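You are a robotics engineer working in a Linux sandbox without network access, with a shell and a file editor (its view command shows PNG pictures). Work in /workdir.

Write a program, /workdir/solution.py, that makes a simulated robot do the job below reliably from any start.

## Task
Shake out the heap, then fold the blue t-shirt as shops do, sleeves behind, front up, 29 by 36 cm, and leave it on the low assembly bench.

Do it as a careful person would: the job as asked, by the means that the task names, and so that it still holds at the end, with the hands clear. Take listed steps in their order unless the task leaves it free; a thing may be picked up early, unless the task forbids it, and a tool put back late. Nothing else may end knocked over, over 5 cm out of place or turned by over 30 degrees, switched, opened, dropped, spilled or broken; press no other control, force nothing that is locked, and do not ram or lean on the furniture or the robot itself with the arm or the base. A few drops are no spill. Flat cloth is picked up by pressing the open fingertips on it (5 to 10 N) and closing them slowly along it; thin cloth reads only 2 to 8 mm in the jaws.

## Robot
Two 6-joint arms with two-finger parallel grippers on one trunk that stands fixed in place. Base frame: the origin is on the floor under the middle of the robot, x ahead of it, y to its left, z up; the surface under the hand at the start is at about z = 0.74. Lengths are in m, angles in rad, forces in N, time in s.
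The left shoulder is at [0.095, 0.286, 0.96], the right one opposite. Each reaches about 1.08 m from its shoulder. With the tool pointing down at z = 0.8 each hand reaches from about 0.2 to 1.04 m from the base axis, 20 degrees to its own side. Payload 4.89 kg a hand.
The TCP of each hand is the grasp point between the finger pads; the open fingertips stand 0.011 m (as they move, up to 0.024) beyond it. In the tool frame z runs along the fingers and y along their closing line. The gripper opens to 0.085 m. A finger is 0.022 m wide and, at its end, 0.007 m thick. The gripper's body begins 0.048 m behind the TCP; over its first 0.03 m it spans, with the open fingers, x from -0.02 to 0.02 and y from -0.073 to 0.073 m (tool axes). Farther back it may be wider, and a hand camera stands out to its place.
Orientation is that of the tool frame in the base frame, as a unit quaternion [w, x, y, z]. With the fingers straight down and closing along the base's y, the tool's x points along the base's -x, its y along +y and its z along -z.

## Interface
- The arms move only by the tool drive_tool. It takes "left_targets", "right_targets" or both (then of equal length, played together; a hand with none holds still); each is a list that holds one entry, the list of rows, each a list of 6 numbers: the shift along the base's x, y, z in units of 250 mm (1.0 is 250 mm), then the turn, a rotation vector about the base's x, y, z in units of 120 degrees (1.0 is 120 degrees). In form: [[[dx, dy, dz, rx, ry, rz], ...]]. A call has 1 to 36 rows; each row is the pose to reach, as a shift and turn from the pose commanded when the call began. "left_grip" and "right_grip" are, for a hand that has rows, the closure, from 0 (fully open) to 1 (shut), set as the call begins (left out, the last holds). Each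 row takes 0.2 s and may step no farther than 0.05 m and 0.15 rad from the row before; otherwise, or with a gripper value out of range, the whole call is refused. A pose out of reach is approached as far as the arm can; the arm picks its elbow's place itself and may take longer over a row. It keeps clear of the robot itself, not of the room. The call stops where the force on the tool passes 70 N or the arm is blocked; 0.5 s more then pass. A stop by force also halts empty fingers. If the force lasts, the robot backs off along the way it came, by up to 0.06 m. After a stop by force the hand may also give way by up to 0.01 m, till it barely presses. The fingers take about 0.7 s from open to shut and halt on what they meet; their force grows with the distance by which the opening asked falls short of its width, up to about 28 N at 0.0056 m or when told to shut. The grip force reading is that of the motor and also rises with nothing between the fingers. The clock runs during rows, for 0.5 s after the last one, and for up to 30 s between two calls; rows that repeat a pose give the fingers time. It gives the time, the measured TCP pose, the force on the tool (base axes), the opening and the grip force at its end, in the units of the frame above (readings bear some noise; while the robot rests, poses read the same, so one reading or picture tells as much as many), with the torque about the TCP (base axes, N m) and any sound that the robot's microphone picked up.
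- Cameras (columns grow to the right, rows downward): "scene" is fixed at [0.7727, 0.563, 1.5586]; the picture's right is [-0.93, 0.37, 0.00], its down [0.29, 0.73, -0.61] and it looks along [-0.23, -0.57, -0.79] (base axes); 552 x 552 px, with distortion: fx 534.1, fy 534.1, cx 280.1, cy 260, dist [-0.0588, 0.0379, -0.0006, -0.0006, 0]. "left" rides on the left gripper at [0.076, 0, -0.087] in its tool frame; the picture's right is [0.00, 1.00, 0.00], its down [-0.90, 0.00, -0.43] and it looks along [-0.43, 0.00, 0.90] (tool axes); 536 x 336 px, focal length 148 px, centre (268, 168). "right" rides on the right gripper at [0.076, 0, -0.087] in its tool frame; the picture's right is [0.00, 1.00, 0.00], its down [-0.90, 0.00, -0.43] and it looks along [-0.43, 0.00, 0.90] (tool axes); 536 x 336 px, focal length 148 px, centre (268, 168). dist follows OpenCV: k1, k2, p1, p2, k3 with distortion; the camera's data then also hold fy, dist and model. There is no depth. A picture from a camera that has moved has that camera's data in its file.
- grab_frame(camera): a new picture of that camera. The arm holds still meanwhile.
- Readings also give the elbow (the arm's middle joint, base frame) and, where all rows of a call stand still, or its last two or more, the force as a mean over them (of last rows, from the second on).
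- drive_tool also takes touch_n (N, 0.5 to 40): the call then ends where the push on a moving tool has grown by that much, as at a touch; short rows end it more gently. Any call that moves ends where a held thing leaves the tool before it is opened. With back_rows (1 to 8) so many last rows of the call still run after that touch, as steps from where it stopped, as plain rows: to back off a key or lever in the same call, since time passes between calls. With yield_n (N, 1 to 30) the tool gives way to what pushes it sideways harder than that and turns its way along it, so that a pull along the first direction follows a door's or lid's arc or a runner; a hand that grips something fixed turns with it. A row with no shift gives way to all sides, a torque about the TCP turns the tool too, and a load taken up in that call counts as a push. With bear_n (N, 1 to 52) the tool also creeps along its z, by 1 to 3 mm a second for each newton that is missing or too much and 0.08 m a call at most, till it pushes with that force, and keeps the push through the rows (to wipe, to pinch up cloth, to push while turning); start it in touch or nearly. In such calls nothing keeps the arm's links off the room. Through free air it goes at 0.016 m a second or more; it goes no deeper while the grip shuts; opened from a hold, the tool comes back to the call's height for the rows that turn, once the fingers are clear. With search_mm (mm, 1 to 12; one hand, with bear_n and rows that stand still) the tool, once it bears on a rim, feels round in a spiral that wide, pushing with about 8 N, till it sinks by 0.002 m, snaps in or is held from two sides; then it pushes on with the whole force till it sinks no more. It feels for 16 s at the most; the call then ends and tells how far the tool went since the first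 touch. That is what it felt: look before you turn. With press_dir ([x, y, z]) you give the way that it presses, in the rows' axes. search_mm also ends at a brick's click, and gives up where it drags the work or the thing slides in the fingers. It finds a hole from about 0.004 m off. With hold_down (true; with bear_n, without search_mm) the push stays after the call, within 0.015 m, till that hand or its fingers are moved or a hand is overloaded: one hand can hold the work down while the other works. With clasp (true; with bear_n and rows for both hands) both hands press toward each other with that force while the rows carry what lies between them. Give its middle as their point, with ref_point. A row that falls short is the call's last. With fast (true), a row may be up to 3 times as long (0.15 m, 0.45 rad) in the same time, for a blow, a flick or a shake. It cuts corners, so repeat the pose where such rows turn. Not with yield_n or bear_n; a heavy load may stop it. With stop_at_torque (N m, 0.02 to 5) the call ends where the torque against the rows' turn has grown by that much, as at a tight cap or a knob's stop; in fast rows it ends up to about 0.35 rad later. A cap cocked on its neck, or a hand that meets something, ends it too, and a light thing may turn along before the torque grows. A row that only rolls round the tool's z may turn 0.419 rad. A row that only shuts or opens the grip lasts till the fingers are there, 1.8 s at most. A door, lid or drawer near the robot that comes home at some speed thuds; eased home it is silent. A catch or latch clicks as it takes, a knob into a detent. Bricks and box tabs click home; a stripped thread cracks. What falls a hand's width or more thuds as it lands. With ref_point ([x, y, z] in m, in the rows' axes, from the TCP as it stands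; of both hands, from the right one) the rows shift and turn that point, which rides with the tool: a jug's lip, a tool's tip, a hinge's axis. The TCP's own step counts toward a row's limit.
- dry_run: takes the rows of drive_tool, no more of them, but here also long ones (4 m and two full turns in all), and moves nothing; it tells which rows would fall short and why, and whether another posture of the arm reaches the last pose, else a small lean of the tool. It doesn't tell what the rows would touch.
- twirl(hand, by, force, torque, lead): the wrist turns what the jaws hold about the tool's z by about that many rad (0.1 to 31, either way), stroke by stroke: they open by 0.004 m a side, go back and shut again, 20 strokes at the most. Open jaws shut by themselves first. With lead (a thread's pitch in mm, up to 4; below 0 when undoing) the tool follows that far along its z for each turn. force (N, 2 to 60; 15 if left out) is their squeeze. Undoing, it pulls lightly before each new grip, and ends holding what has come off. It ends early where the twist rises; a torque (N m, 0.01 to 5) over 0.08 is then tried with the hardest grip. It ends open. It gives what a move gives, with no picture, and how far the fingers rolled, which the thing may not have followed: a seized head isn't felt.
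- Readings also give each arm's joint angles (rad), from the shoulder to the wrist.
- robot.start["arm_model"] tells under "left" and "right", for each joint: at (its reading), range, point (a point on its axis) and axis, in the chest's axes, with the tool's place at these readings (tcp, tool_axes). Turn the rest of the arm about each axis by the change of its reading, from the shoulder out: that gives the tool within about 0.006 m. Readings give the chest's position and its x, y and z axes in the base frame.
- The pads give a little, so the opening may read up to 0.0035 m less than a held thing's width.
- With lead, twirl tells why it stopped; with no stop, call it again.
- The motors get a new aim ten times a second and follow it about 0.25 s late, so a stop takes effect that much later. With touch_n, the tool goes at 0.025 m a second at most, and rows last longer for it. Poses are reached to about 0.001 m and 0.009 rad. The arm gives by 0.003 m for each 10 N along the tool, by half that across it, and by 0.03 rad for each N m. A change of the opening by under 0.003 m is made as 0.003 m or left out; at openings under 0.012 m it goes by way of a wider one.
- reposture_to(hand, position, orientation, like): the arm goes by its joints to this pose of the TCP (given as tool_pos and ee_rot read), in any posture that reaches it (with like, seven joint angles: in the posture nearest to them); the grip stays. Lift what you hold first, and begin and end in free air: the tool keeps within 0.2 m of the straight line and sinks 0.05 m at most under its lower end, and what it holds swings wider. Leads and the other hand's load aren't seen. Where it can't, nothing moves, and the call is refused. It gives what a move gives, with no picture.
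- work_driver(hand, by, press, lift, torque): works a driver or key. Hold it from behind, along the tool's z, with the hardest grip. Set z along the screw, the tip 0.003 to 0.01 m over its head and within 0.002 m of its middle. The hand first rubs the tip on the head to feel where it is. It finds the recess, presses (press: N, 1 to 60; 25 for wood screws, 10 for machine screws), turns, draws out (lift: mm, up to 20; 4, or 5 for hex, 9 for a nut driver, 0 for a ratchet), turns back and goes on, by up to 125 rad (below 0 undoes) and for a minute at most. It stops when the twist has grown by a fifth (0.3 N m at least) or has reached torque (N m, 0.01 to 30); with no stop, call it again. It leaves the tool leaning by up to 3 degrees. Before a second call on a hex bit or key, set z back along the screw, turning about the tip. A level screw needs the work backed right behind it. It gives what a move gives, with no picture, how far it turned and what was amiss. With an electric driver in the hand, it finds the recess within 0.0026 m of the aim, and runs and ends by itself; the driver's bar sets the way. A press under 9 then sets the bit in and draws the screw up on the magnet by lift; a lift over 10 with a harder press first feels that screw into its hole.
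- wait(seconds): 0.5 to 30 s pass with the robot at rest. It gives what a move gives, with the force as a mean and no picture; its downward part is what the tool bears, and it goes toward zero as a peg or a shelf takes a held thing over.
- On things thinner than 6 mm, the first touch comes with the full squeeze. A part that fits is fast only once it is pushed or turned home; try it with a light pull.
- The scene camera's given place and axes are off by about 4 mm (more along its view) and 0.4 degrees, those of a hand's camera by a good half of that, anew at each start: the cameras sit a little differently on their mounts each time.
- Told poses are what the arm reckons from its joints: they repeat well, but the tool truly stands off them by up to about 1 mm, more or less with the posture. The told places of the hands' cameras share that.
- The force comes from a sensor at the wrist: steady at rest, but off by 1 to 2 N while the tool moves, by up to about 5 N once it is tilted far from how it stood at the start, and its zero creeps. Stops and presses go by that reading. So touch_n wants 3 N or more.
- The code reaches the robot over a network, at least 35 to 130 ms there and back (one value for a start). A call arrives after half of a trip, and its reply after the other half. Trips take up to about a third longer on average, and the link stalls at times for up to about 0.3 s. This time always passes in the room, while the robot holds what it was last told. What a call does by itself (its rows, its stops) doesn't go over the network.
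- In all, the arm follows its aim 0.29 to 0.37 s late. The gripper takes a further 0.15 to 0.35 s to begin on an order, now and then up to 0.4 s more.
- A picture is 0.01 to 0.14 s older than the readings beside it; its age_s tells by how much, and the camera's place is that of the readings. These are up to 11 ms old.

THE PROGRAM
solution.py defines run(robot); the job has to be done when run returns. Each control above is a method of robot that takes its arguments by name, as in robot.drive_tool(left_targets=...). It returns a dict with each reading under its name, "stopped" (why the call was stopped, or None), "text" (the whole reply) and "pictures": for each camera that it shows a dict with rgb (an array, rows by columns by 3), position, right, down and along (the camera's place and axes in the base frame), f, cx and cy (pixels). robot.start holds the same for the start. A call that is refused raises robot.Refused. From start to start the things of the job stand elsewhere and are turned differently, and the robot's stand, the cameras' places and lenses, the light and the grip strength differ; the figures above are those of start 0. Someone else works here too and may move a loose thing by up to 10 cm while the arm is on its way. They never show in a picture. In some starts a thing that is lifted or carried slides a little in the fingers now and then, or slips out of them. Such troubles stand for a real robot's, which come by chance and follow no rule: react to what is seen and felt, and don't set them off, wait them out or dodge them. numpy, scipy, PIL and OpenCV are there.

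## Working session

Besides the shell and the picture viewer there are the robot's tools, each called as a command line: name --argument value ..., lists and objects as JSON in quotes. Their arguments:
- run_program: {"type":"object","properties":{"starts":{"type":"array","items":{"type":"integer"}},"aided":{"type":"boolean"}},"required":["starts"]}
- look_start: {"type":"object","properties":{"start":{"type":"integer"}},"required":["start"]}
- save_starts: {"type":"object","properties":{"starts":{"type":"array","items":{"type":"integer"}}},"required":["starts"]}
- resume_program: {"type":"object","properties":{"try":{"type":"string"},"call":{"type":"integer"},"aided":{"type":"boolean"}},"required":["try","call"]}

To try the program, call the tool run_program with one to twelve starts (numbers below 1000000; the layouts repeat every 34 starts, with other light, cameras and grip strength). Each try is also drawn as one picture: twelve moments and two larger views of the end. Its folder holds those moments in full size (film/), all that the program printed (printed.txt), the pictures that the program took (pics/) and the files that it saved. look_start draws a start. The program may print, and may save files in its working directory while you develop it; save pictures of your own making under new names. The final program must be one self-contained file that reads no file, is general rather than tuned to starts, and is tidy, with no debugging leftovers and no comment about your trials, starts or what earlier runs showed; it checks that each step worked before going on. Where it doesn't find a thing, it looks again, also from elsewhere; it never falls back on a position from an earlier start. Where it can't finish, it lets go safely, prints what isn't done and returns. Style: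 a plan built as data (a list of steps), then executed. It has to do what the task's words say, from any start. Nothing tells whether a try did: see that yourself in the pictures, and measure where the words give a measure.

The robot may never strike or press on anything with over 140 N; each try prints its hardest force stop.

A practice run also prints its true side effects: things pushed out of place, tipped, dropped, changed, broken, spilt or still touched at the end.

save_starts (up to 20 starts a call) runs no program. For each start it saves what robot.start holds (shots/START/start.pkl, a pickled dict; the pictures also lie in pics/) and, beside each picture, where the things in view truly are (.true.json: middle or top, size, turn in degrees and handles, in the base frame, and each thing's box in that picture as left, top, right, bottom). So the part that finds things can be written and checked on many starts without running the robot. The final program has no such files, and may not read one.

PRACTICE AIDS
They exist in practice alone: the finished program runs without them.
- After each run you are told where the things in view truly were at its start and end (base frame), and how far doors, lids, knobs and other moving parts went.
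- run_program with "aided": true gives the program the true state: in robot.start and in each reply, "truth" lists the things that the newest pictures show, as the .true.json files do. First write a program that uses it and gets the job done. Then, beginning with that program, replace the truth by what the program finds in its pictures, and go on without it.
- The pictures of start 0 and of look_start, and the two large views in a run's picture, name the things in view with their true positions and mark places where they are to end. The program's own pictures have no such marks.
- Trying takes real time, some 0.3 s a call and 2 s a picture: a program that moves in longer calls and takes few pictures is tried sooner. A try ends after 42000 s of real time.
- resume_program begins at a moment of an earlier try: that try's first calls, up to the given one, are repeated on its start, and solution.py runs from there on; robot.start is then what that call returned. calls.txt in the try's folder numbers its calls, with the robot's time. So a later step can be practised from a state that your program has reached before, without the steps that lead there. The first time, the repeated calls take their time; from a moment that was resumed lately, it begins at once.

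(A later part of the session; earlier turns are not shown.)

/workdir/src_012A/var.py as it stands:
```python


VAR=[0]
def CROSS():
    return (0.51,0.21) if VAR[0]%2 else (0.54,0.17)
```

```bash
cd /workdir; cat src/d_view.py src/e_work.py
```

```text
# ---------------------------------------------------------------- seeing the bench

CELL = 0.004
GRID = np.stack(np.meshgrid(np.arange(0.1, 1.25, CELL), np.arange(-0.6, 1.3, CELL), indexing="ij"), axis=-1)
OWN_FINGERS = np.array([(20, 336), (114, 229), (170, 222), (201, 183), (227, 183), (220, 232), (212, 252), (323, 252),
                        (315, 232), (309, 183), (335, 183), (365, 222), (421, 229), (516, 336)], np.int32)


def onto_bench(pictures, height=0.005):
    """Hand camera pictures as one view of GRID from above: its colours, and where it has any."""
    colours, seen = np.zeros(GRID.shape[:2] + (3,), np.float32), np.zeros(GRID.shape[:2], bool)
    for picture in pictures:
        rays = np.dstack([GRID, np.full(seen.shape, BENCH_Z + height)]) - picture["position"]
        depth = np.maximum(rays @ picture["along"], 1e-3)
        column, row = ((picture[centre] - 0.5 + picture["f"] * (rays @ picture[axis]) / depth).astype(np.float32)
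                       for centre, axis in (("cx", "right"), ("cy", "down")))
        free = cv2.fillPoly(np.ones(picture["rgb"].shape[:2], np.float32), [OWN_FINGERS], 0)
        fresh = (cv2.remap(free, column, row, cv2.INTER_LINEAR) > 0.99) & ~seen
        colours[fresh] = cv2.remap(picture["rgb"].astype(np.float32), column, row, cv2.INTER_LINEAR)[fresh]
        seen |= fresh
    return colours, seen


def within(x_range, y_range):
    return np.all((GRID > [x_range[0], y_range[0]]) & (GRID < [x_range[1], y_range[1]]), axis=-1)


def largest(mask, counted=True):
    """The connected part of a mask that has the most counted cells."""
    labels, _ = ndimage.label(mask)
    sizes = np.bincount(labels[mask & counted], minlength=1)
    return mask & (labels == np.argmax(sizes))


@dataclass
class Lane:
    """The free stretch of the bench: the x of its near edge and the y of the nearest things to the right and left."""
    near: float
    right: float
    left: float

    def at(self, ahead, aside):
        """The place so far from the near edge and from the right bound."""
        return np.array([self.near + ahead, self.right + aside])

    def contains(self, xy, margin):
        x, y = np.moveaxis(xy, -1, 0)
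        return ((x > self.near + 0.01) & (x < self.near + BENCH_DEPTH - 0.08)
                & (y > self.right + margin) & (y < self.left - margin))


class View:
    """What hand camera pictures show on the bench: the cloth, its white print and the free lane."""

    def __init__(self, pictures):
        self.camera = pictures[0]["position"]
        colours, self.seen = onto_bench(pictures)
        red, green, blue = np.moveaxis(np.log(cv2.GaussianBlur(colours, (0, 0), 0.7) + 6), -1, 0)
        middle = self.seen & within((0.36, 0.95), (-0.1, 0.8))
        if not middle.any():
            raise Setback("the bench is not in view")
        plain = middle & (blue - red < np.percentile((blue - red)[middle], 15) + 0.15)
        self.blueness, self.greenness, self.brightness = (
            channel - np.median(channel[plain]) for channel in (blue - red, green - (red + blue) / 2, green))
        bluish = ndimage.binary_opening(self.seen & (self.blueness > 0.22), np.ones((3, 3)))
        pale = self.seen & (self.brightness > 0.25)
        cloth = largest(bluish, middle)
        self.cloth = ndimage.binary_fill_holes(cloth | (pale & ndimage.binary_closing(cloth, np.ones((17, 17)))))
        white = self.cloth & pale
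        white &= largest(ndimage.binary_dilation(white, iterations=6), white)
        self.print = GRID[white].mean(axis=0) if white.sum() * CELL ** 2 > 0.005 else None
        self.cells = GRID[self.cloth]
        self.area = len(self.cells) * CELL ** 2
        self.outline = GRID[self.cloth & ~ndimage.binary_erosion(self.cloth)]
        self.tree = cKDTree(self.cells)

    def shows_all_cloth(self):
        return self.area > 0.02 and self.seen[ndimage.binary_dilation(self.cloth, iterations=2)].all()

    def pointedness(self, points, radius):
        """The share of a disc round each point that is free of cloth: 0.5 at an edge, 0.75 at a square corner."""
        return 1 - self.tree.query_ball_point(points, radius, return_length=True) * CELL ** 2 / (np.pi * radius ** 2)

    def corner(self, direction, points=None):
        """The pointed place of the outline that lies farthest in a direction."""
        points = self.outline if points is None else points
        return points[np.argmax(points @ unit(direction) + 0.08 * self.pointedness(points, 0.04))]

    def nearest_in_reach(self, hand, place):
        beyond = np.maximum(np.linalg.norm(self.outline - ARM_BASE[hand][:2], axis=1) - LOW_REACH, 0)
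        return self.outline[np.argmin(np.linalg.norm(self.outline - place, axis=1) + 10 * beyond)]

    def inside(self, tip, depth=0.022):
        """The place on the cloth a little way in from a tip."""
        return tip + depth * unit(self.cells[self.tree.query_ball_point(tip, 0.05)].mean(axis=0) - tip)

    def near_edge(self):
        """The x of the last straight line across the view before the plain bench top begins."""
        bare = (ndimage.binary_erosion(self.seen, iterations=3) & within((0.15, 0.48), (-0.1, 0.8))
                & ~ndimage.binary_dilation(self.cloth, iterations=8))
        steps = sum(np.abs(ndimage.uniform_filter1d(np.roll(channel, -2, 0) - np.roll(channel, 2, 0), 15, axis=1))
                    for channel in (self.brightness, self.blueness))
        share = np.sum((steps > 0.05) & bare, axis=1) / np.maximum(np.sum(bare, axis=1), 60)
        return max(GRID[share >= 0.6, 0, 0], default=None)

    def lane(self, near):
        """White things are taken to be as high as a tote, and so to stand nearer to the camera than they seem."""
        others = (ndimage.binary_erosion(self.seen & ~self.cloth, iterations=5)
                  & within((near + 0.03, near + BENCH_DEPTH - 0.06), (-1, 2)))
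        coloured = others & ((np.abs(self.blueness) > 0.2) | (np.abs(self.greenness) > 0.1))
        darkest = ndimage.minimum_filter(np.where(others, self.brightness, np.inf), 13)
        brightest = ndimage.maximum_filter(np.where(others, self.brightness, -np.inf), 13)
        white = (others & (self.brightness > np.maximum(np.maximum(darkest + 0.3, brightest - 0.12), 0.3))
                 & ~ndimage.binary_dilation(coloured, iterations=8))
        ys, middle = GRID[0, :, 1], self.camera[1]
        nearer = 1 - TOTE_HEIGHT / (self.camera[2] - BENCH_Z)
        taken = np.r_[ys[coloured.sum(axis=0) >= 3], middle + nearer * (ys[white.sum(axis=0) >= 3] - middle)]
        return Lane(near, max(taken[taken < middle], default=middle - 0.5),
                    min(taken[taken > middle], default=middle + 0.5))


class Sheet:
    """The cloth measured from an origin: u runs to the left, v away from the robot or, with way -1, toward it."""

    def __init__(self, view, origin, across=(0.0, 1.0), way=1):
        self.origin, self.across = np.asarray(origin), unit(across)
        self.along = way * np.array([self.across[1], -self.across[0]])
        self.u, self.v = self.local(view.cells).T
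        self.length = self.v.max()

    def local(self, points):
        return (points - self.origin) @ np.array([self.across, self.along]).T

    def place(self, u, v):
        return self.origin + u * self.across + v * self.along

    def sides(self, vs):
        """At each v, the u of the right and the left edge."""
        return np.array([span(self.u[np.abs(self.v - v) < CELL]) for v in vs]).T

    def first_edge(self, us):
        """At each u, the v where the cloth begins."""
        return np.array([span(self.v[np.abs(self.u - u) < CELL])[0] for u in us])


def span(values):
    return (values.min() - CELL / 4, values.max() + CELL / 4) if len(values) else (np.nan, np.nan)


# ---------------------------------------------------------------- handling cloth

PINCH_OPENING, PINCH_FORCE, TAUT_FORCE = 0.05, 7.0, 3.5
ALONG, ACROSS = 0.0, np.pi / 2
LANE_MARGIN = 0.075
APPROACH_HEIGHTS = {"left": (0.26, 0.11, 0.04, 0.028), "right": (0.13, 0.05, 0.033, 0.028)}
RETREAT_HEIGHTS = {"left": 0.2, "right": 0.13}
PARKED = Waypoint(above((0.42, -0.34), 0.36), tool_turn(0.55), 0.7)
VIEWPOINTS = ((0.58, 0.0, 0.0), (0.58, -0.13, 0.12), (0.56, 0.13, 0.12), (0.5, -0.3, -0.1), (0.5, 0.3, -0.1))


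class Worker:
    """The moves that the steps of the plan are made of; each raises Setback if it goes wrong."""

    def __init__(self, robot):
        self.arms = Arms(robot)
        self.lane = None
        self.grips = {}

    def time(self):
        return self.arms.readings["time_s"]

    def look_from(self, x, y, lean):
        self.arms.follow({"left": [Waypoint(above((x, y), 0.62), tool_turn(0.0, lean), 0.7)], "right": [PARKED]},
                         dict.fromkeys(HANDS, FULL_OPENING))
        return self.arms.picture("left")

    def survey(self):
        """Look down on the bench, from more places if need be, until the whole shirt and its lane are seen."""
        near, middle = (self.lane.near, (self.lane.right + self.lane.left) / 2 - 0.03) if self.lane else (0.19, 0.35)
        pictures = []
        for x, aside, lean in VIEWPOINTS:
            pictures.append(self.look_from(x, middle + aside, lean + 1.25 * (near - 0.245)))
            view = View(pictures)
            edge = self.lane.near if self.lane else view.near_edge()
            if edge and view.shows_all_cloth():
                break
        if not edge or view.area < 0.01:
            raise Setback("the shirt is not to be seen on the bench")
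        self.lane = View(pictures[:1]).lane(edge)
        self.arms.right_bound = self.lane.right
        return view

    def pinch(self, spots, closing):
        """Press the open fingertips on the cloth and close them at an angle to the line between the spots, or to x."""
        if len(spots) == 2:
            closing += heading(spots["left"] - spots["right"])
        turns = self.arms.choose({hand: pinch_options(hand, spot, closing) for hand, spot in spots.items()})
        if not turns:
            raise Setback("the place to pinch is out of reach")
        self.arms.follow({hand: [Waypoint(above(spot, height), turns[hand], speed)
                                 for height, speed in zip(APPROACH_HEIGHTS[hand], (0.7, 0.5, 0.36, 0.1))]
                          for hand, spot in spots.items()}, dict.fromkeys(spots, PINCH_OPENING))
        self.arms.stay(spots, 3, bear_n=PINCH_FORCE, press_dir=[0, 0, -1])
        self.arms.stay(spots, 1, 0.0, bear_n=PINCH_FORCE, press_dir=[0, 0, -1])
        self.grips.update({hand: turns[hand] for hand in spots})
        self.check_grips()

    def check_grips(self):
        for hand in self.grips:
            if not self.arms.holds(hand):
                raise Setback(f"the {hand} hand has no cloth")

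    def carry(self, paths, touch=None):
        """Move the cloth along each hand's path of (xy, height, speed)."""
        self.arms.follow({hand: [Waypoint(above(xy, height), self.grips[hand], speed) for xy, height, speed in path]
                          for hand, path in paths.items()}, touch=touch)
        self.check_grips()

    def where(self, hand):
        position = self.arms.position(hand)
        return position[:2], position[2] - BENCH_Z

    def gap(self):
        return np.linalg.norm(self.arms.position("left") - self.arms.position("right"))

    def lift(self, places, height):
        """Raise the cloth off the bench and take it to places, the tools upright and turning with its edge."""
        swivel = 0.0
        if len(places) == 2:
            swivel = wrap(heading(places["left"] - places["right"])
                          - heading(self.arms.position("left") - self.arms.position("right")))
        routes = {}
        for hand, place in places.items():
            xy, now = self.where(hand)
            twist = wrap(yaw_of(self.grips[hand]) - outward(hand, xy)) + swivel
            twist = np.clip(twist + outward(hand, xy) - outward(hand, place), -MAX_TWIST, MAX_TWIST)
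            routes[hand] = [Waypoint(above(xy, max(now, RETREAT_HEIGHTS[hand])), self.grips[hand], 0.35)]
            self.grips[hand] = tool_turn(outward(hand, place) + twist)
            routes[hand].append(Waypoint(above(place, height), self.grips[hand], 0.5))
        self.arms.follow(routes)
        self.check_grips()

    def spread(self, middle, height, length):
        """Hang the cloth between the hands, across the lane, and stretch it."""
        gap = min(self.gap() - 0.01, length)
        self.lift({hand: np.add(middle, [0, SIDE[hand] * gap / 2]) for hand in HANDS}, height)
        self.stretch(length)

    def stretch(self, length):
        """Draw the hands apart until the cloth is taut or they are that far apart, then ease off."""
        slack = length - self.gap()
        if slack < 0.02:
            return
        line = unit(self.where("left")[0] - self.where("right")[0])
        for shift, touch in ((slack / 2, TAUT_FORCE), (-0.006, None)):
            self.carry({hand: [(self.where(hand)[0] + SIDE[hand] * shift * line, self.where(hand)[1], 0.1)]
                        for hand in HANDS}, touch)

    def shake(self):
        self.arms.follow({hand: [Waypoint(position - dip * UP, turn, 0.74) for dip in (0.11, 0.11, 0, 0) * 2]
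                          for hand, (position, turn) in self.arms.poses(self.grips).items()})
        self.check_grips()

    def lay(self, path):
        """Move both hands abreast along a path of (x, height, speed); on their way down they close in to the lane."""
        paths = {}
        for hand in HANDS:
            y = self.where(hand)[0][1]
            ys = np.clip(y, self.lane.right + LANE_MARGIN, self.lane.left - LANE_MARGIN), y
            paths[hand] = [((x, np.interp(height, (0.06, 0.45), ys)), height, speed) for x, height, speed in path]
        self.carry(paths)

    def release(self):
        hands, self.grips = list(self.grips), {}
        self.arms.stay(hands, 1, 0.04)
        self.arms.follow({hand: [Waypoint(above(self.where(hand)[0], RETREAT_HEIGHTS[hand]), self.arms.turn(hand), 0.3)]
                          for hand in hands})

    def pinch_trail_end(self, expected):
        """With the right hand, find and pinch the end of the cloth that trails from the left one."""
        for back in (0.14, 0.0):
            lookout = expected - [0.03, back]
            self.arms.follow({"right": [Waypoint(above(lookout, 0.28), tool_turn(1.2, 0.4), 0.7)]})
            view = View([self.arms.picture("right")])
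            if view.area < 0.005:
                continue
            tip = view.corner([0, -1])
            if view.seen[np.linalg.norm(GRID - tip, axis=-1) < 0.03].all() and self.lane.contains(tip, 0.03):
                spot = view.inside(tip, 0.018)
                return self.pinch({"right": spot}, heading(spot - tip) + ACROSS)
        raise Setback("the end of the trail is not in view")

    def let_go(self):
        """Put down in the lane whatever is still held, and open the hands."""
        for hand in [hand for hand in self.grips if not self.arms.holds(hand)]:
            xy, height = self.where(hand)
            away = [Waypoint(above(xy, max(height, 0.2)), self.arms.turn(hand), 0.3)] + [PARKED] * (hand == "right")
            self.grips.pop(hand)
            self.arms.follow({hand: away}, {hand: PINCH_OPENING})
        if self.grips:
            low, high = self.lane.at(0.12, 0.12), (self.lane.near + 0.65, self.lane.left - 0.15)
            places = {hand: np.clip(self.where(hand)[0], low, high) for hand in self.grips}
            try:
                self.carry({hand: [(xy, self.where(hand)[1], 0.4), (xy, 0.08, 0.4)] for hand, xy in places.items()})
            finally:
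                self.release()
```

```bash
cd /workdir; cat src/f_plan.py; cat dev/var.py dev/proxy.py
```

```text
# ---------------------------------------------------------------- the steps

PACKET_WIDTH, PACKET_LENGTH, TOLERANCE = 0.29, 0.36, 0.03
HEM_WIDTH, PRINT_DEPTH = 0.47, 0.238
FOLD_BULGE = 0.015
LANDS_FIRST = np.array([-1.0, -0.1])
TIME_LIMIT = 520.0


def reach_ahead(y, radius):
    """The largest x at which the right hand is within a radius of its arm's base."""
    base = ARM_BASE["right"]
    return base[0] + np.sqrt(max(radius ** 2 - (y - base[1]) ** 2, 0.1))


def far_end(lane, y):
    return min(lane.near + 0.66, reach_ahead(y, LOW_REACH - 0.02))


def lay_away(lane, length, drop):
    """Spread and shake the cloth, which hangs by drop, then lay it down with its lower end toward the robot."""
    middle = min((lane.right + lane.left) / 2, lane.right + LANE_MARGIN + length / 2)
    end = far_end(lane, lane.right + LANE_MARGIN)
    landing = max(end - drop + 0.06, lane.near + 0.1)
    path = [(landing, drop, 0.35), (end, drop + landing - end, 0.35), (end, 0.05, 0.3)]
    return [(Worker.spread, (max(landing - 0.15, 0.29), middle), drop + 0.11, length), (Worker.shake,),
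            (Worker.lay, path), (Worker.release,)]


def shake_out(view, lane, attempt):
    """Hang the shirt by a tip and shake it, take its lowest corner as well, and lay it out between the two."""
    tips = view.outline[lane.contains(view.outline, 0.06)]
    if not len(tips):
        return None
    offsets = tips - view.cells.mean(axis=0)
    scores = view.pointedness(tips, 0.06) + 0.3 * np.linalg.norm(offsets, axis=1)
    if attempt:
        scores += offsets @ LANDS_FIRST
    if attempt % 3 == 2:
        scores -= np.linalg.norm(tips - tips[np.argmax(scores)], axis=1) < 0.12
    tip = tips[np.argmax(scores)]
    spot = view.inside(tip, 0.018)
    start = np.array([lane.near + 0.2, min(max(lane.right - 0.06, 0.0), lane.left - 0.78)])
    trail = [(start + [0, aside], height, 0.4) for aside, height in ((0.1, 0.87), (0.56, 0.43), (0.66, 0.38))]
    return [(Worker.pinch, {"left": spot}, heading(spot - tip) + ACROSS), (Worker.lift, {"left": start}, 0.9),
            (Worker.shake,), (Worker.carry, {"left": trail}), (Worker.pinch_trail_end, start + [0, 0.25]),
            *lay_away(lane, 0.77, 0.48)]


def spread_sleeves(view, lane, _):
    """Laid out by a diagonal, the shirt has one sleeve at its near tip and the other at the end farther from that."""
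    ends = [view.corner([0.7, SIDE[hand]]) for hand in HANDS]
    base = unit(ends[0] - ends[1])
    nearward = np.array([-base[1], base[0]])
    tips = max((ends[0], view.corner(nearward - 0.4 * base)), (view.corner(nearward + 0.4 * base), ends[1]),
               key=lambda pair: np.linalg.norm(pair[0] - pair[1]))
    if view.area < 0.15 or np.max((view.cells - ends[0]) @ nearward) < 0.3 or np.linalg.norm(tips[0] - tips[1]) < 0.55:
        return None
    spots = {hand: view.inside(view.nearest_in_reach(hand, tip), 0.026) for hand, tip in zip(HANDS, tips)}
    return [(Worker.pinch, spots, ACROSS), *lay_away(lane, 0.68, 0.55)]


def hem_corners(view):
    """The near corners, if the near end is a straight edge as wide as the hem, between parallel sides."""
    across = np.array([0.0, 1.0])
    for _ in range(2):
        left, right = (view.corner(SIDE[hand] * across + [-across[1], across[0]]) for hand in HANDS)
        across = unit(left - right)
    sheet, width = Sheet(view, (left + right) / 2, across), np.linalg.norm(left - right)
    sags = sheet.first_edge(np.linspace(-0.4, 0.4, 9) * width)
    flare = np.ptp(sheet.sides(np.arange(0.05, 0.26, 0.02)), axis=0) - width
    found = (across[1] > 0.9 and abs(width - HEM_WIDTH) < 0.06 and sheet.length > 0.38
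             and np.all(np.abs(sags) < 0.04) and np.all((flare > -0.07) & (flare < 0.1)))
    return found and (left, right)


def spread_shoulders(view, lane, _):
    """Hang the shirt by its hem, so that the collar falls open, and lay it down with the collar toward the robot."""
    corners = hem_corners(view)
    if not corners:
        return None
    spots = {hand: view.inside(corner, 0.028) for hand, corner in zip(HANDS, corners)}
    y, landing = lane.right + 0.11, max(lane.near + 0.05, 0.34, lane.right + 0.24)
    end = far_end(lane, y)
    path = [(landing, 0.69, 0.3), (landing + 0.23, 0.53, 0.3), (end, 0.76 + landing - end, 0.35), (end + 0.02, 0.05, 0.3)]
    return [(Worker.pinch, spots, ALONG), (Worker.spread, (landing - 0.03, y + 0.22), 0.72, HEM_WIDTH - 0.03),
            (Worker.lay, path), (Worker.release,)]


def fold_in_half(view, lane, _):
    """Hang the shirt by its shoulders, lay the hem half down on its front, and lay the chest back over it."""
    sheet = Sheet(view, (view.cells[:, 0].min(), 0.0))
    right, left = sheet.sides(np.arange(0.29, 0.35, 0.02))
    middle = np.mean([right, left]) if view.print is None else view.print[1]
    us = middle + np.array([HOLD(), -HOLD()])
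    vs = sheet.first_edge(us)
    if not (np.all(np.abs(left - right - HEM_WIDTH) < 0.11) and np.all(vs < 0.11)):
        return None
    spots = {hand: sheet.place(u, v + 0.02) for hand, u, v in zip(HANDS, us, vs)}
    y = lane.right + 0.32
    way, landing = 1, lane.near + 0.13
    if view.print is None:
        way, landing = -1, min(lane.near + 0.45, reach_ahead(y - HOLD(), 0.92))
    chest = PACKET_LENGTH - 0.065
    turn = landing + way * (0.66 - chest)
    path = [(landing, 0.66, 0.25), (turn, chest + 0.024, 0.3), (turn - way * 0.03, chest + 0.024, 0.1),
            (turn - way * (chest + 0.02), 0.04, 0.25), (turn - way * (chest + 0.03), 0.035, 0.1)]
    return [(Worker.pinch, spots, ALONG), (Worker.spread, (landing - way * 0.03, y), 0.69, 2 * HOLD() + 0.03),
            (Worker.lay, path), (Worker.release,)]


def folded_sheet(view):
    """The shirt measured from its cross fold, right below the print, if it lies folded in half with the front up."""
    if view.print is None:
        return None
    sheet = Sheet(view, view.print)
    way = 1 if sheet.length > -sheet.v.min() else -1
    sheet, us = Sheet(view, view.print, way=way), np.linspace(-0.1, 0.1, 11)
    for _ in range(2):
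        vs = sheet.first_edge(us)
        if np.isnan(vs).any():
            return None
        slope, _ = np.polyfit(us, vs, 1)
        sheet = Sheet(view, view.print, sheet.across + slope * sheet.along, way)
    sheet = Sheet(view, sheet.place(0.0, np.mean(sheet.first_edge(us))), sheet.across, way)
    return sheet if abs(sheet.length - PACKET_LENGTH) < LENTOL and np.ptp(vs) < 0.03 and sheet.across[1] > 0.9 else None


def fold_under(sheet, side, u, drag):
    """Lift the shirt by a lengthwise line, so that the part beyond it hangs, and lay the line down over that part."""
    spots = sorted((sheet.place(u, v) for v in (0.035, 0.26)), key=lambda spot: -spot[0])
    out = SIDE[side] * sheet.across
    path = ((-0.02, 0.08, 0.25), (drag - 0.18, 0.22, 0.25), (drag - 0.12, 0.1, 0.25), (drag - 0.055, 0.045, 0.2),
            (drag, 0.036, 0.15))
    return [(Worker.pinch, dict(zip(HANDS, spots)), ACROSS),
            (Worker.carry, {hand: [(spot + shift * out, height, speed) for shift, height, speed in path]
                            for hand, spot in zip(HANDS, spots)}), (Worker.release,)]


def fold_right(view, lane, _):
    """Fold the right side and its sleeve under; while the left side lies open, a pull to the right smooths them."""
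    sheet = folded_sheet(view)
    if not sheet or -sheet.u.min() < PACKET_WIDTH / 2 + TOLERANCE:
        return None
    u = FOLD_BULGE - PACKET_WIDTH / 2
    room = sheet.place(u, PACKET_LENGTH / 2)[1] - lane.right - 0.085
    return fold_under(sheet, "right", u, np.clip(room, 0.015, 0.12 if sheet.u.max() > 0.22 else 0.015))


def fold_left(view, lane, _):
    """Fold the left side and its sleeve under, at the packet's width from the right edge."""
    sheet = folded_sheet(view)
    if not sheet or -sheet.u.min() >= PACKET_WIDTH / 2 + TOLERANCE or np.ptp(sheet.u) < PACKET_WIDTH + TOLERANCE:
        return None
    right = np.mean(sheet.sides(np.arange(0.04, 0.28, 0.02))[0])
    return fold_under(sheet, "left", right + PACKET_WIDTH - FOLD_BULGE - 0.005, 0.015)


def packet_size(view):
    """The width and length of the folded shirt, or None if it is not a square packet with the print on top."""
    sheet = folded_sheet(view)
    if not sheet:
        return None
    width, length = np.ptp(sheet.u), np.ptp(sheet.v)
    neat = (abs(width - PACKET_WIDTH) < TOLERANCE and view.area > 0.8 * width * length
            and abs(sheet.u.min() + sheet.u.max()) < 0.08)
    return (width, length) if neat else None


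@dataclass(frozen=True)
class Step:
    """build(view, lane, attempt) gives the step's moves if the shirt lies ready for it."""
    name: str
    build: Callable
    attempts: int
    follows: Callable = None


PLAN = [
    Step("shake out the heap", shake_out, 12),
    Step("spread the sleeves", spread_sleeves, 4, follows=shake_out),
    Step("spread the shoulders", spread_shoulders, 2, follows=shake_out),
    Step("fold the hem half behind", fold_in_half, 2, follows=spread_shoulders),
    Step("fold the right side behind", fold_right, 3, follows=fold_in_half),
    Step("fold the left side behind", fold_left, 3, follows=fold_in_half),
]


# ---------------------------------------------------------------- running the plan

def next_step(view, lane, attempts):
    """The latest step of the plan that the shirt lies ready for, with its moves."""
    for step in reversed(PLAN):
        due = attempts[step.build] < step.attempts and (not step.follows or attempts[step.follows])
        moves = due and step.build(view, lane, attempts[step.build])
        if moves:
            return step, moves
    raise Setback("no step of the plan fits how the shirt lies")


def work(worker):
    """Look, do the next step and look again, until the shirt is folded; gives its size."""
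    attempts = Counter(BEGUN)
    while True:
        view = worker.survey()
        size = packet_size(view)
        if size:
            return size
        if worker.time() > TIME_LIMIT:
            raise Setback("the time is up")
        step, moves = next_step(view, worker.lane, attempts)
        attempts = Counter({done.build: attempts[done.build] + (done is step) for done in PLAN[:PLAN.index(step) + 1]})
        print(f"{worker.time():.0f} s: {step.name}")
        try:
            for move, *arguments in moves:
                move(worker, *arguments)
        except Setback as setback:
            print(f"  broken off: {setback}")
            worker.let_go()


def run(robot):
    try:
        width, length = work(Worker(robot))
        print(f"Done: the shirt lies folded, front up, {100 * width:.0f} by {100 * length:.0f} cm.")
    except Setback as setback:
        print(f"Not done: the shirt is not folded, as {setback}.")


VAR=[0]; BEGUN={}; LENTOL=0.07
def HOLD():
    return (0.15,0.17,0.19)[VAR[0]%3]


# ======== development wrapper
import time as _time, pickle as _pickle, traceback as _tb
_CAP=12000; RESUME_AT=2
def _wrap(name,before):
    f=getattr(Worker,name)
    def g(self,*a,**k):
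        before(self,*a,**k); return f(self,*a,**k)
    g.__name__=name; setattr(Worker,name,g)
def _pinch(self,spots,closing=None):
    if P.truth and P.shirt():
        oc=np.array(P.shirt()['own_corners'])[:,:2]
        note('spots',{h:(np.round(s,3).tolist(),np.linalg.norm(oc-s,axis=1).round(2).tolist()) for h,s in spots.items()})
_wrap('pinch',_pinch)
for _n in ('lay',): _wrap(_n,lambda self,*a,**k:self.arms.picture('scene'))
_next_step=next_step
_count=Counter()
def next_step(view,lane,attempts):
    step,moves=_next_step(view,lane,attempts)
    note('STEP',step.name,np.round([lane.near,lane.right,lane.left],3),'area',round(view.area,3),'print',view.print)
    _count[step.name]+=1
    if _count[step.name]>3 or (PLAN.index(step)<3 and _count[PLAN[3].name]): raise KeyError('dev abort')
    return step,moves
class _Proxy:
    def __init__(s, robot):
        s._r=robot; s.start=robot.start; s.Refused=robot.Refused; s.t0=_time.time(); s.n=0
        s.f=open('log.txt','w'); s.rec=[]; s.truth=robot.start.get('truth'); s.st=robot.start
        s.rec.append((0,'start',{}, {k:v for k,v in robot.start.items() if k!='pictures'}))
    def shirt(s):
        for t in s.truth or []:
            if 'shirt' in t['name']: return t
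    def note(s,*a): print('   #',*a,file=s.f,flush=True)
    def __getattr__(s,name):
        fn=getattr(s._r,name)
        def call(**kw):
            who='/'.join(f.name for f in _tb.extract_stack()[-6:-1] if f.name not in('drive','follow','run','_run','picture','<module>','main','work','stay','look_from','g','<lambda>'))
            if _time.time()-s.t0>_CAP: raise KeyError('real time cap')
            try: res=fn(**kw)
            except s.Refused as e:
                s.note('REFUSED',who,e); raise
            s.n+=1
            if any('shirt' in t['name'] for t in res.get('truth') or []): s.truth=res['truth']
            s.rec.append((s.n,name,kw,{k:v for k,v in res.items() if k!='pictures'}))
            r3=lambda v,n=3:' '.join(f'{x:.{n}f}' for x in v)
            if name=='grab_frame':
                t=s.shirt()
                print(s.n,'pic',kw['camera'],who,(t['lies_open'],t['own_corners'],t['neck']) if t else '',file=s.f,flush=True)
            elif 'left_tool_pos' in res:
                s.st=res; rows=len((kw.get('left_targets') or kw.get('right_targets') or [[]])[0])
                print(s.n,f"[{_time.time()-s.t0:.0f}] t={res['time_s']:.1f} {who} n={rows}",*[f"{h[0].upper()}({r3(res[h+'_tool_pos'])}) w{res[h+'_gripper_width']*1000:.1f} F({r3(res[h+'_force'],1)})" for h in HANDS if h+'_targets' in kw],*(['STOP',res['stopped'][:70]] if res['stopped'] else []),*(['SHORT'] if 'short' in res['text'] else []),res.get('sound',''),file=s.f,flush=True)
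            return res
        return call
_run=run
def run(robot):
    global note,P
    P=p=_Proxy(robot); note=p.note
    VAR[0]=int(robot.start['pictures'].get('scene',{'f':0.2})['f']*10); note('VAR',VAR[0]%12)
    if robot.start['time_s']>1: BEGUN.update({s.build:1 for s in PLAN[:RESUME_AT]})
    try: _run(p)
    except Exception: p.note(_tb.format_exc()); print('CRASH',_tb.format_exc()[-300:])
    _pickle.dump(p.rec,open('rec.pkl','wb'))
```

```bash
cd /workdir; cat dev/c1.py dev/allviews.py dev/exp1.py dev/util.py dev/s1.py dev/z1.py keep.sh; cat dev/mock1.py; ls keep; nproc; free -g
```

```text
from allviews import *
from scipy import ndimage
US=np.linspace(-.13,.13,27)
def prof(u): return np.interp(np.abs(u),(0,.04,.062,.075,.09,.2,.27),(.022,.019,.01,0,.014,.058,.09))
def fit(v,us,angles):
    D=(ndimage.distance_transform_edt(~v.cloth)-ndimage.distance_transform_edt(v.cloth)); D=(D-.5*np.sign(D))*S.CELL
    D=ndimage.gaussian_filter(D,.7)
    best=(9,)
    for a in angles:
        al=S.toward(a); ac=np.array([-al[1],al[0]]); T=np.outer(us,ac)+np.outer(prof(us)-.022,al)
        look=lambda P:ndimage.map_coordinates(D,np.moveaxis((P-S.GRID[0,0])/S.CELL,-1,0),order=1)
        O=v.outline[look(v.outline+.03*al)<-.012]
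        if not len(O): continue
        r=look(O[:,None]+T); r-=np.clip(r.mean(1,keepdims=True),-.006,.006); c=np.sqrt((r**2).mean(1)); i=c.argmin()
        if c[i]<best[0]: best=(c[i],O[i],a,O[i]+T,r[i])
    return best
if __name__=='__main__':
    ims=[]
    for name,g,v,L in allviews():
        if v.area<.115: continue
        b=fit(v,US,np.arange(0,6.28,.06)); im,f=canvas(g,L,.0052)
        for q in b[3]: cv2.circle(im,f(q),1,(255,255,0) if b[0]<.003 else (255,0,0),-1)
        ims.append(label(im,f'{name} {b[0]*1000:.1f}'))
    grid(ims,11,'v/a.png'); print(len(ims))
import sys,pickle,os,glob; sys.path[:0]=['dev','/tmp','.']
from p1 import *
def groups(run):
    P=[p for p in pics(run) if p['cam']=='left']; G=[]
    rec=pickle.load(open(run+'/rec.pkl','rb'))
    for p in P:
        if p['position'][2]<1.38 or p['st']['left_gripper_width']<.08: continue
        if G and p['n']==G[-1][-1]['n']+2: G[-1].append(p)
        else: G.append([p])
    return G
def allviews(pattern='keep/0*'):
    for run in sorted(glob.glob(pattern)):
        s=int(run.split('start')[-1].split('_')[0])
        for g in groups(run):
            v=S.View(g); yield f"{run[6:8]}/{s}:{g[0]['n']}",g,v,S.View(g[:1]).lane(lay(s)[0])
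def canvas(g,L,res=.004):
    c,_=S.onto_bench(g); im=(255*(c/255)**.7).astype(np.uint8)
    i0=int((L.near-.06-.1)/S.CELL); j0=int(((L.right+L.left)/2-.47+.6)/S.CELL); im=im[i0:i0+205,j0:j0+230][::-1,::-1]
    k=S.CELL/res; im=cv2.resize(im,None,fx=k,fy=k,interpolation=cv2.INTER_CUBIC)
    return im,lambda q:(int((j0+229.5-(q[1]+.6)/S.CELL)*k),int((i0+204.5-(q[0]-.1)/S.CELL)*k))


def _run(robot):
    w=Worker(robot); w.lane=Lane(0.232,0.164,0.884); w.arms.right_bound=0.164
    w.grips={h:w.arms.turn(h) for h in HANDS}
    def pics(*cams):
        for c in cams: w.arms.picture(c)
    def land(tag,path,look=('left',)):
        note('LAND',tag); w.lay(path); pics(*look)
    w.spread((0.374,0.494),0.72,0.44); pics('scene')
    w.grips['left']=tool_turn(yaw_of(w.grips['left']),-0.25)
    land('orig a',[(0.404,0.69,0.3),(0.634,0.53,0.3)])
    land('orig b',[(0.735,0.43,0.35)])
    up=[(0.55,0.6,0.5),(0.374,0.72,0.5)]
    std=[(0.404,0.69,0.3),(0.634,0.53,0.3),(0.735,0.43,0.35)]
    land('again at once',up+std)
    w.lay(up); w.shake(); pics('scene'); land('shake',std)
    land('fast',[(0.55,0.6,0.5),(0.33,0.72,0.5),(0.33,0.72,0.5),(0.33,0.72,0.5),(0.47,0.69,0.74),(0.6,0.61,0.74),(0.735,0.46,0.74)])
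    land('toward',[(0.62,0.72,0.4),(0.62,0.72,0.4),(0.62,0.72,0.4),(0.6,0.69,0.3),(0.4,0.53,0.3),(0.31,0.43,0.35)],('scene',))
    land('away after toward',[(0.374,0.72,0.4),(0.374,0.72,0.4),(0.374,0.72,0.4)]+std)
    land('wipe',[(0.62,0.72,0.4),(0.6,0.69,0.3),(0.31,0.62,0.4),(0.31,0.64,0.4),(0.62,0.58,0.4),(0.735,0.45,0.35)])
    w.lay(up); w.arms.stay(HANDS,8); pics('scene'); land('rest, slow',[(x,h,0.15) for x,h,_ in std])
    w.lay([(0.755,0.05,0.3)]); w.release(); w.survey()
import json,glob,pickle,os,numpy as np,cv2
def load(f):
    p=json.load(open(f[:-4]+'.json')); p['rgb']=cv2.imread(f)[...,::-1].copy(); p['file']=f; return p
def proj(p,X):
    d=np.asarray(X,float)-p['position']; z=np.maximum(d@np.array(p['along']),1e-3); x=d@np.array(p['right'])/z; y=d@np.array(p['down'])/z
    if 'dist' in p:
        k1,k2,p1,p2,k3=p['dist']; r=x*x+y*y; s=1+k1*r+k2*r*r+k3*r**3
        x,y=x*s+2*p1*x*y+p2*(r+2*x*x),y*s+p1*(r+2*y*y)+2*p2*x*y
    return np.stack([p['cx']-.5+p['f']*x,p['cy']-.5+p.get('fy',p['f'])*y],-1)
def top(p,c,half=(0.44,0.5),res=0.003,gamma=0.7,z=0.745):
    xs=c[0]+half[0]-np.arange(0,2*half[0]-1e-6,res); ys=c[1]+half[1]-np.arange(0,2*half[1]-1e-6,res)
    X=np.stack([*np.meshgrid(xs,ys,indexing='ij'),np.full((len(xs),len(ys)),z)],-1)
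    m=proj(p,X).astype(np.float32); im=cv2.remap(p['rgb'],m[...,0],m[...,1],cv2.INTER_CUBIC)
    return (255*(im/255)**gamma).astype(np.uint8), lambda q:(int((ys[0]-q[1])/res),int((xs[0]-q[0])/res))
def pics(run):
    """grabbed pictures in order, with the truth and readings at that time"""
    fs=[f for f in sorted(glob.glob(run+'/pics/*.png'),key=lambda f:int(os.path.basename(f).split('_')[0])) if not os.path.basename(f).startswith('000')]
    rec=pickle.load(open(run+'/rec.pkl','rb')); out=[]; st=rec[0][3]; i=0
    for n,name,kw,res in rec:
        if 'left_tool_pos' in res: st=res
        if name=='grab_frame':
            while not fs[i].endswith(kw['camera']+'.png'): i+=1
            p=load(fs[i]); i+=1; p['n']=n; p['cam']=kw['camera']; p['st']=st
            p['truth']=next((t for t in res.get('truth') or [] if 'shirt' in t['name']),None); out.append(p)
    return out
def bench(run):
    s=int(run.rstrip('/').split('start')[-1].split('_')[0])%34
    return json.load(open(f'/workdir/shots/{s}/pics/000_left.true.json'))['things'][0]['top']
def grid(ims,cols,out):
    h=max(i.shape[0] for i in ims); w=max(i.shape[1] for i in ims)
    ims=[cv2.copyMakeBorder(np.ascontiguousarray(i),0,h-i.shape[0],0,w-i.shape[1],cv2.BORDER_CONSTANT) for i in ims]
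    while len(ims)%cols: ims.append(ims[0]*0)
    cv2.imwrite(out,np.vstack([np.hstack(ims[i:i+cols]) for i in range(0,len(ims),cols)])[...,::-1])
def label(im,s): cv2.putText(im,str(s),(3,14),0,0.5,(255,255,0),1); return im
"""top views of all hand camera pictures of runs: python3 dev/s1.py out cols res run[:n,n..]..."""
import sys; sys.path[:0]=['dev','/tmp','.']
from util import *
import p1
def tops(run,only=None,res=0.0036):
    s=int(run.split('start')[-1].split('_')[0]); x0,ya,yb=p1.lay(s); out=[]
    for p in pics(run):
        if p['cam']=='scene' and not(only and p['n'] in only) or (only and p['n'] not in only): continue
        if p['cam']=='scene': out.append(label(cv2.resize(p['rgb'],(int(.92/res),int(.92/res)),interpolation=cv2.INTER_AREA),f"{s}:{p['n']}")); continue
        im,f=top(p,(x0+.37,(ya+yb)/2-.02),(.42,.46),res)
        if p['truth']:
            for q,c in zip(p['truth']['own_corners']+[p['truth']['neck']],[(255,0,0)]*2+[(0,255,255)]*2+[(255,255,0)]): cv2.circle(im,f(q),2,c,-1)
        out.append(label(im,f"{s}:{p['n']}"))
    return out
if __name__=='__main__':
    ims=[]
    for a in sys.argv[4:]:
        r,_,o=a.partition(':'); ims+=tops('keep/'+r,[int(x) for x in o.split(',')] if o else None,float(sys.argv[3]))
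    grid(ims,int(sys.argv[2]),sys.argv[1]); print(len(ims))
import sys; sys.path[:0]=['dev','/tmp','.']
from util import *
import p1
ims=[]
for a in sys.argv[4:]:
    r,n,cx,cy=a.split(':'); s=int(r.split('start')[-1].split('_')[0]); x0,ya,yb=p1.lay(s)
    p=[p for p in pics('keep/'+r) if p['n']==int(n)][0]
    hs=float(sys.argv[3])
    im,f=top(p,(x0+float(cx),ya+float(cy)),(hs,hs),hs/190)
    g=im.astype(float); im=np.clip((g-g.mean())*1.8+128,0,255).astype(np.uint8)
    if p['truth']:
        for q,c in zip(p['truth']['own_corners']+[p['truth']['neck']],[(255,0,0)]*2+[(0,255,255)]*2+[(255,255,0)]): cv2.circle(im,f(q),2,c,-1)
        print(a,np.round(p['truth']['own_corners'],3).tolist())
    ims.append(label(im,f'{s}:{n}'))
grid(ims,int(sys.argv[2]),sys.argv[1])
cd /workdir; for d in runs/$1_*; do mkdir -p keep/$(basename $d); cp -r $d/pics $d/rec.pkl $d/log.txt keep/$(basename $d)/; done
import sys,pickle,json,numpy as np,os,time,cv2
sys.path[:0]=['/tmp','/workdir/dev']; import lib as S
from scipy.spatial.transform import Rotation as Ro
from scipy import ndimage
from p1 import lay
class M:
    class Refused(Exception): pass
    def __init__(s,n):
        s.start=pickle.load(open(f'/workdir/shots/{n}/start.pkl','rb')); s.st=dict(s.start); s.bad=[]; s.lays={}; s.tag=''; s.ya=lay(n)[1]
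    def grab_frame(s,camera): return s.st
    def drive_tool(s,**k):
        st0=s.st; st=s.st=dict(s.st); PP={}
        for h in S.HANDS:
            if h+'_targets' not in k: continue
            rows=np.array(k[h+'_targets'][0]); assert 1<=len(rows)<=36; p0=np.array(st[h+'_tool_pos']); r0=Ro.from_quat(np.roll(st[h+'_ee_rot'],-1)); p,r=p0,r0; m=3 if k.get('fast') else 1
            for row in rows:
                p1=p0+row[:3]*.25; r1=Ro.from_rotvec(row[3:]*S.ROW_TURN)*r0
                assert np.linalg.norm(p1-p)<=.05*m and (r1*r.inv()).magnitude()<=.15*m
                PP.setdefault(h,[]).append((p1,r1)); p,r=p1,r1
            st[h+'_tool_pos']=p.tolist(); st[h+'_ee_rot']=np.roll(r.as_quat(),1).tolist()
            if h+'_grip' in k: assert 0<=k[h+'_grip']<=1; st[h+'_gripper_width']=max(.004,.085*(1-k[h+'_grip']))
        worst=None; s.rows=PP; s.p0={h:np.array(st0[h+'_tool_pos']) for h in PP}
        if s.tag.endswith(':lay'): s.lays.setdefault(s.tag,[]).append((s.p0,PP))
        for i in range(len(rows)):
            q={h:PP[h][i] if h in PP else (np.array(st[h+'_tool_pos']),Ro.from_quat(np.roll(st[h+'_ee_rot'],-1))) for h in S.HANDS}
            o={h:S.postures(h,*q[h]) for h in S.HANDS}
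            c=(np.linalg.norm(o['left'][1][0][:,None]-o['right'][1][0],axis=-1)-S.ARM_RADII[:,None]-S.ARM_RADII).min()
            cr=max(S.crowding(h,q[h][0],Ro.concatenate([q[h][1]]),s.ya)[0] for h in q)
            if (c<0.03 or cr>0.012 or not all(v[0][0] for v in o.values())) and (worst is None or c<worst[0]): worst=(c,f'{s.tag} row{i}/{len(rows)} c={c:.3f} cr={cr:.3f} '+' '.join(f"{h[0]}{(q[h][0]-[0,0,.74]).round(2)}{'' if o[h][0][0] else 'X'}" for h in q))
        if worst: s.bad.append(worst[1])
        if os.environ.get('V'): print(round(st['time_s'],1),s.tag,{h:' '.join('%.1f'%np.arccos(-r.as_matrix()[2,2].clip(-1,1)) for p,r in v) for h,v in PP.items()})
        st['time_s']+=len(rows)*.2+.7
        return st
RV=S.View
def fake(poly,L,pr=None):
    v=RV.__new__(RV); m=np.zeros(S.GRID.shape[:2],np.uint8)
    cv2.fillPoly(m,[np.round((np.array(poly)-S.GRID[0,0])/S.CELL)[:,::-1].astype(np.int32)],1)
    v.cloth=m>0; v.seen=np.ones_like(v.cloth); v.cells=S.GRID[v.cloth]; v.area=len(v.cells)*S.CELL**2; v.outline=S.GRID[v.cloth&~ndimage.binary_erosion(v.cloth)]; v.tree=S.cKDTree(v.cells)
    v.print=None if pr is None else np.array(pr); v.lane=lambda e:L; v.near_edge=lambda:L.near
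    return v
from collections import Counter
def go(n):
    m=M(n); L=S.Lane(*lay(n)); W=S.Worker(m); x0,ya,yb=lay(n); cur=[None]; S.View=lambda p:cur[0]
    P=lambda pts:[(x0+a,ya+b) for a,b in pts]; hy=yb-.45-.09-ya; xe=min(.62,S.reach_ahead(ya+.08,1.02)-x0); wl=min(.83,yb-ya-.05)
    def shirt(x,y,r,l,top=.675): return P([(x,y-min(r,.235)),(x+.4,y-min(r,.25)),(x+.4,y-r),(x+top-.03-.0*r,y-min(r,.15)),(x+top,y-.075),(x+top,y+.075),(x+top-.03,y+min(l,.15)),(x+.4,y+l),(x+.4,y+min(l,.25)),(x,y+min(l,.235))])
    T=P([(.08,.16),(xe-.15,.16),(xe,.07),(xe,.72),(xe-.15,.63),(.08,.63)])
    col=P([(.11,.255),(.18,.06),(.36,.08),(.6,.09),(.6,.57),(.36,.58),(.18,.6),(.11,.405)])
    def half(x,w,y,r,l): return P([(x,y-min(r,.245)),(x+w*.08,y-r),(x+w*.3,y-r),(x+w*.36,y-.075),(x+w*.36,y+.075),(x+w*.3,y+l),(x+w*.08,y+l),(x,y+min(l,.245))])
    states=[('heap',P([(.14,hy+.12),(.2,hy-.08),(.38,hy-.05),(.36,hy+.07)]),None),
      ('triB-left',P([(xe,.07),(.12,.33),(xe-.15,wl-.12),(xe,wl)]),None),('triB-right',P([(xe,.07),(xe-.15,.2),(.12,wl-.26),(xe,wl)]),None),
      ('T',T,None),('colF',col,(x0+.35,ya+.33)),('colB',col,None),
      ('halfN',half(.46,-1,.32,.28,.28),(x0+.34,ya+.32)),('rightN',half(.46,-1,.22,.145,.28),(x0+.34,ya+.22)),
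      ('halfF',half(.08,1,.32,.28,.28),(x0+.2,ya+.32)),('rightF',half(.08,1,.22,.145,.28),(x0+.2,ya+.22))]
    lev=dict(heap=0,T=2,colF=3,colB=3,halfN=4,rightN=5,halfF=4,rightF=5)
    out=[]
    for name,poly,pr in states:
        cur[0]=fake(poly,L,pr); m.tag=name+':survey'; t0=W.time(); v=W.survey(); st,moves=S.next_step(v,L,Counter({q.build:1 for q in S.PLAN[:lev.get(name,1)]}))
        try:
          for mv,*a in moves:
            m.tag=name+':'+mv.__name__
            if mv.__name__=='pinch_trail_end': e=a[0]+[0,.03]; cur[0]=fake([e,e+[.1,.15],e+[-.1,.15]],L)
            if 0: l,r=a[0]['left'],a[0]['right']; cur[0]=fake([l+[.02,-.02],r+[-.02,-.02],r+[.05,.4],l+[0,.4]],L)
            mv(W,*a)
        except S.Setback as e: m.bad.append(f'{m.tag} SETBACK {e}'); W.grips={}
        out.append(f'{st.build.__name__[:10]} {W.time()-t0:.0f}')
    print(n,np.round(lay(n),2),*(out if len(sys.argv)<4 else []))
    for b in m.bad: print('    ',b)
    return m
if __name__=='__main__':
  for n in map(int,sys.argv[1:]):
    t=time.time(); go(n)
  print('cpu',time.time()-t)
011_start12
011_start17
011_start2
011_start25
011_start3
011_start7
012_start1
012_start12
012_start16
012_start29
012_start3
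012_start30
014_start30
2
               total        used        free      shared  buff/cache   available
Mem:               3           0           3           0           0           3
Swap:              0           0           0
```

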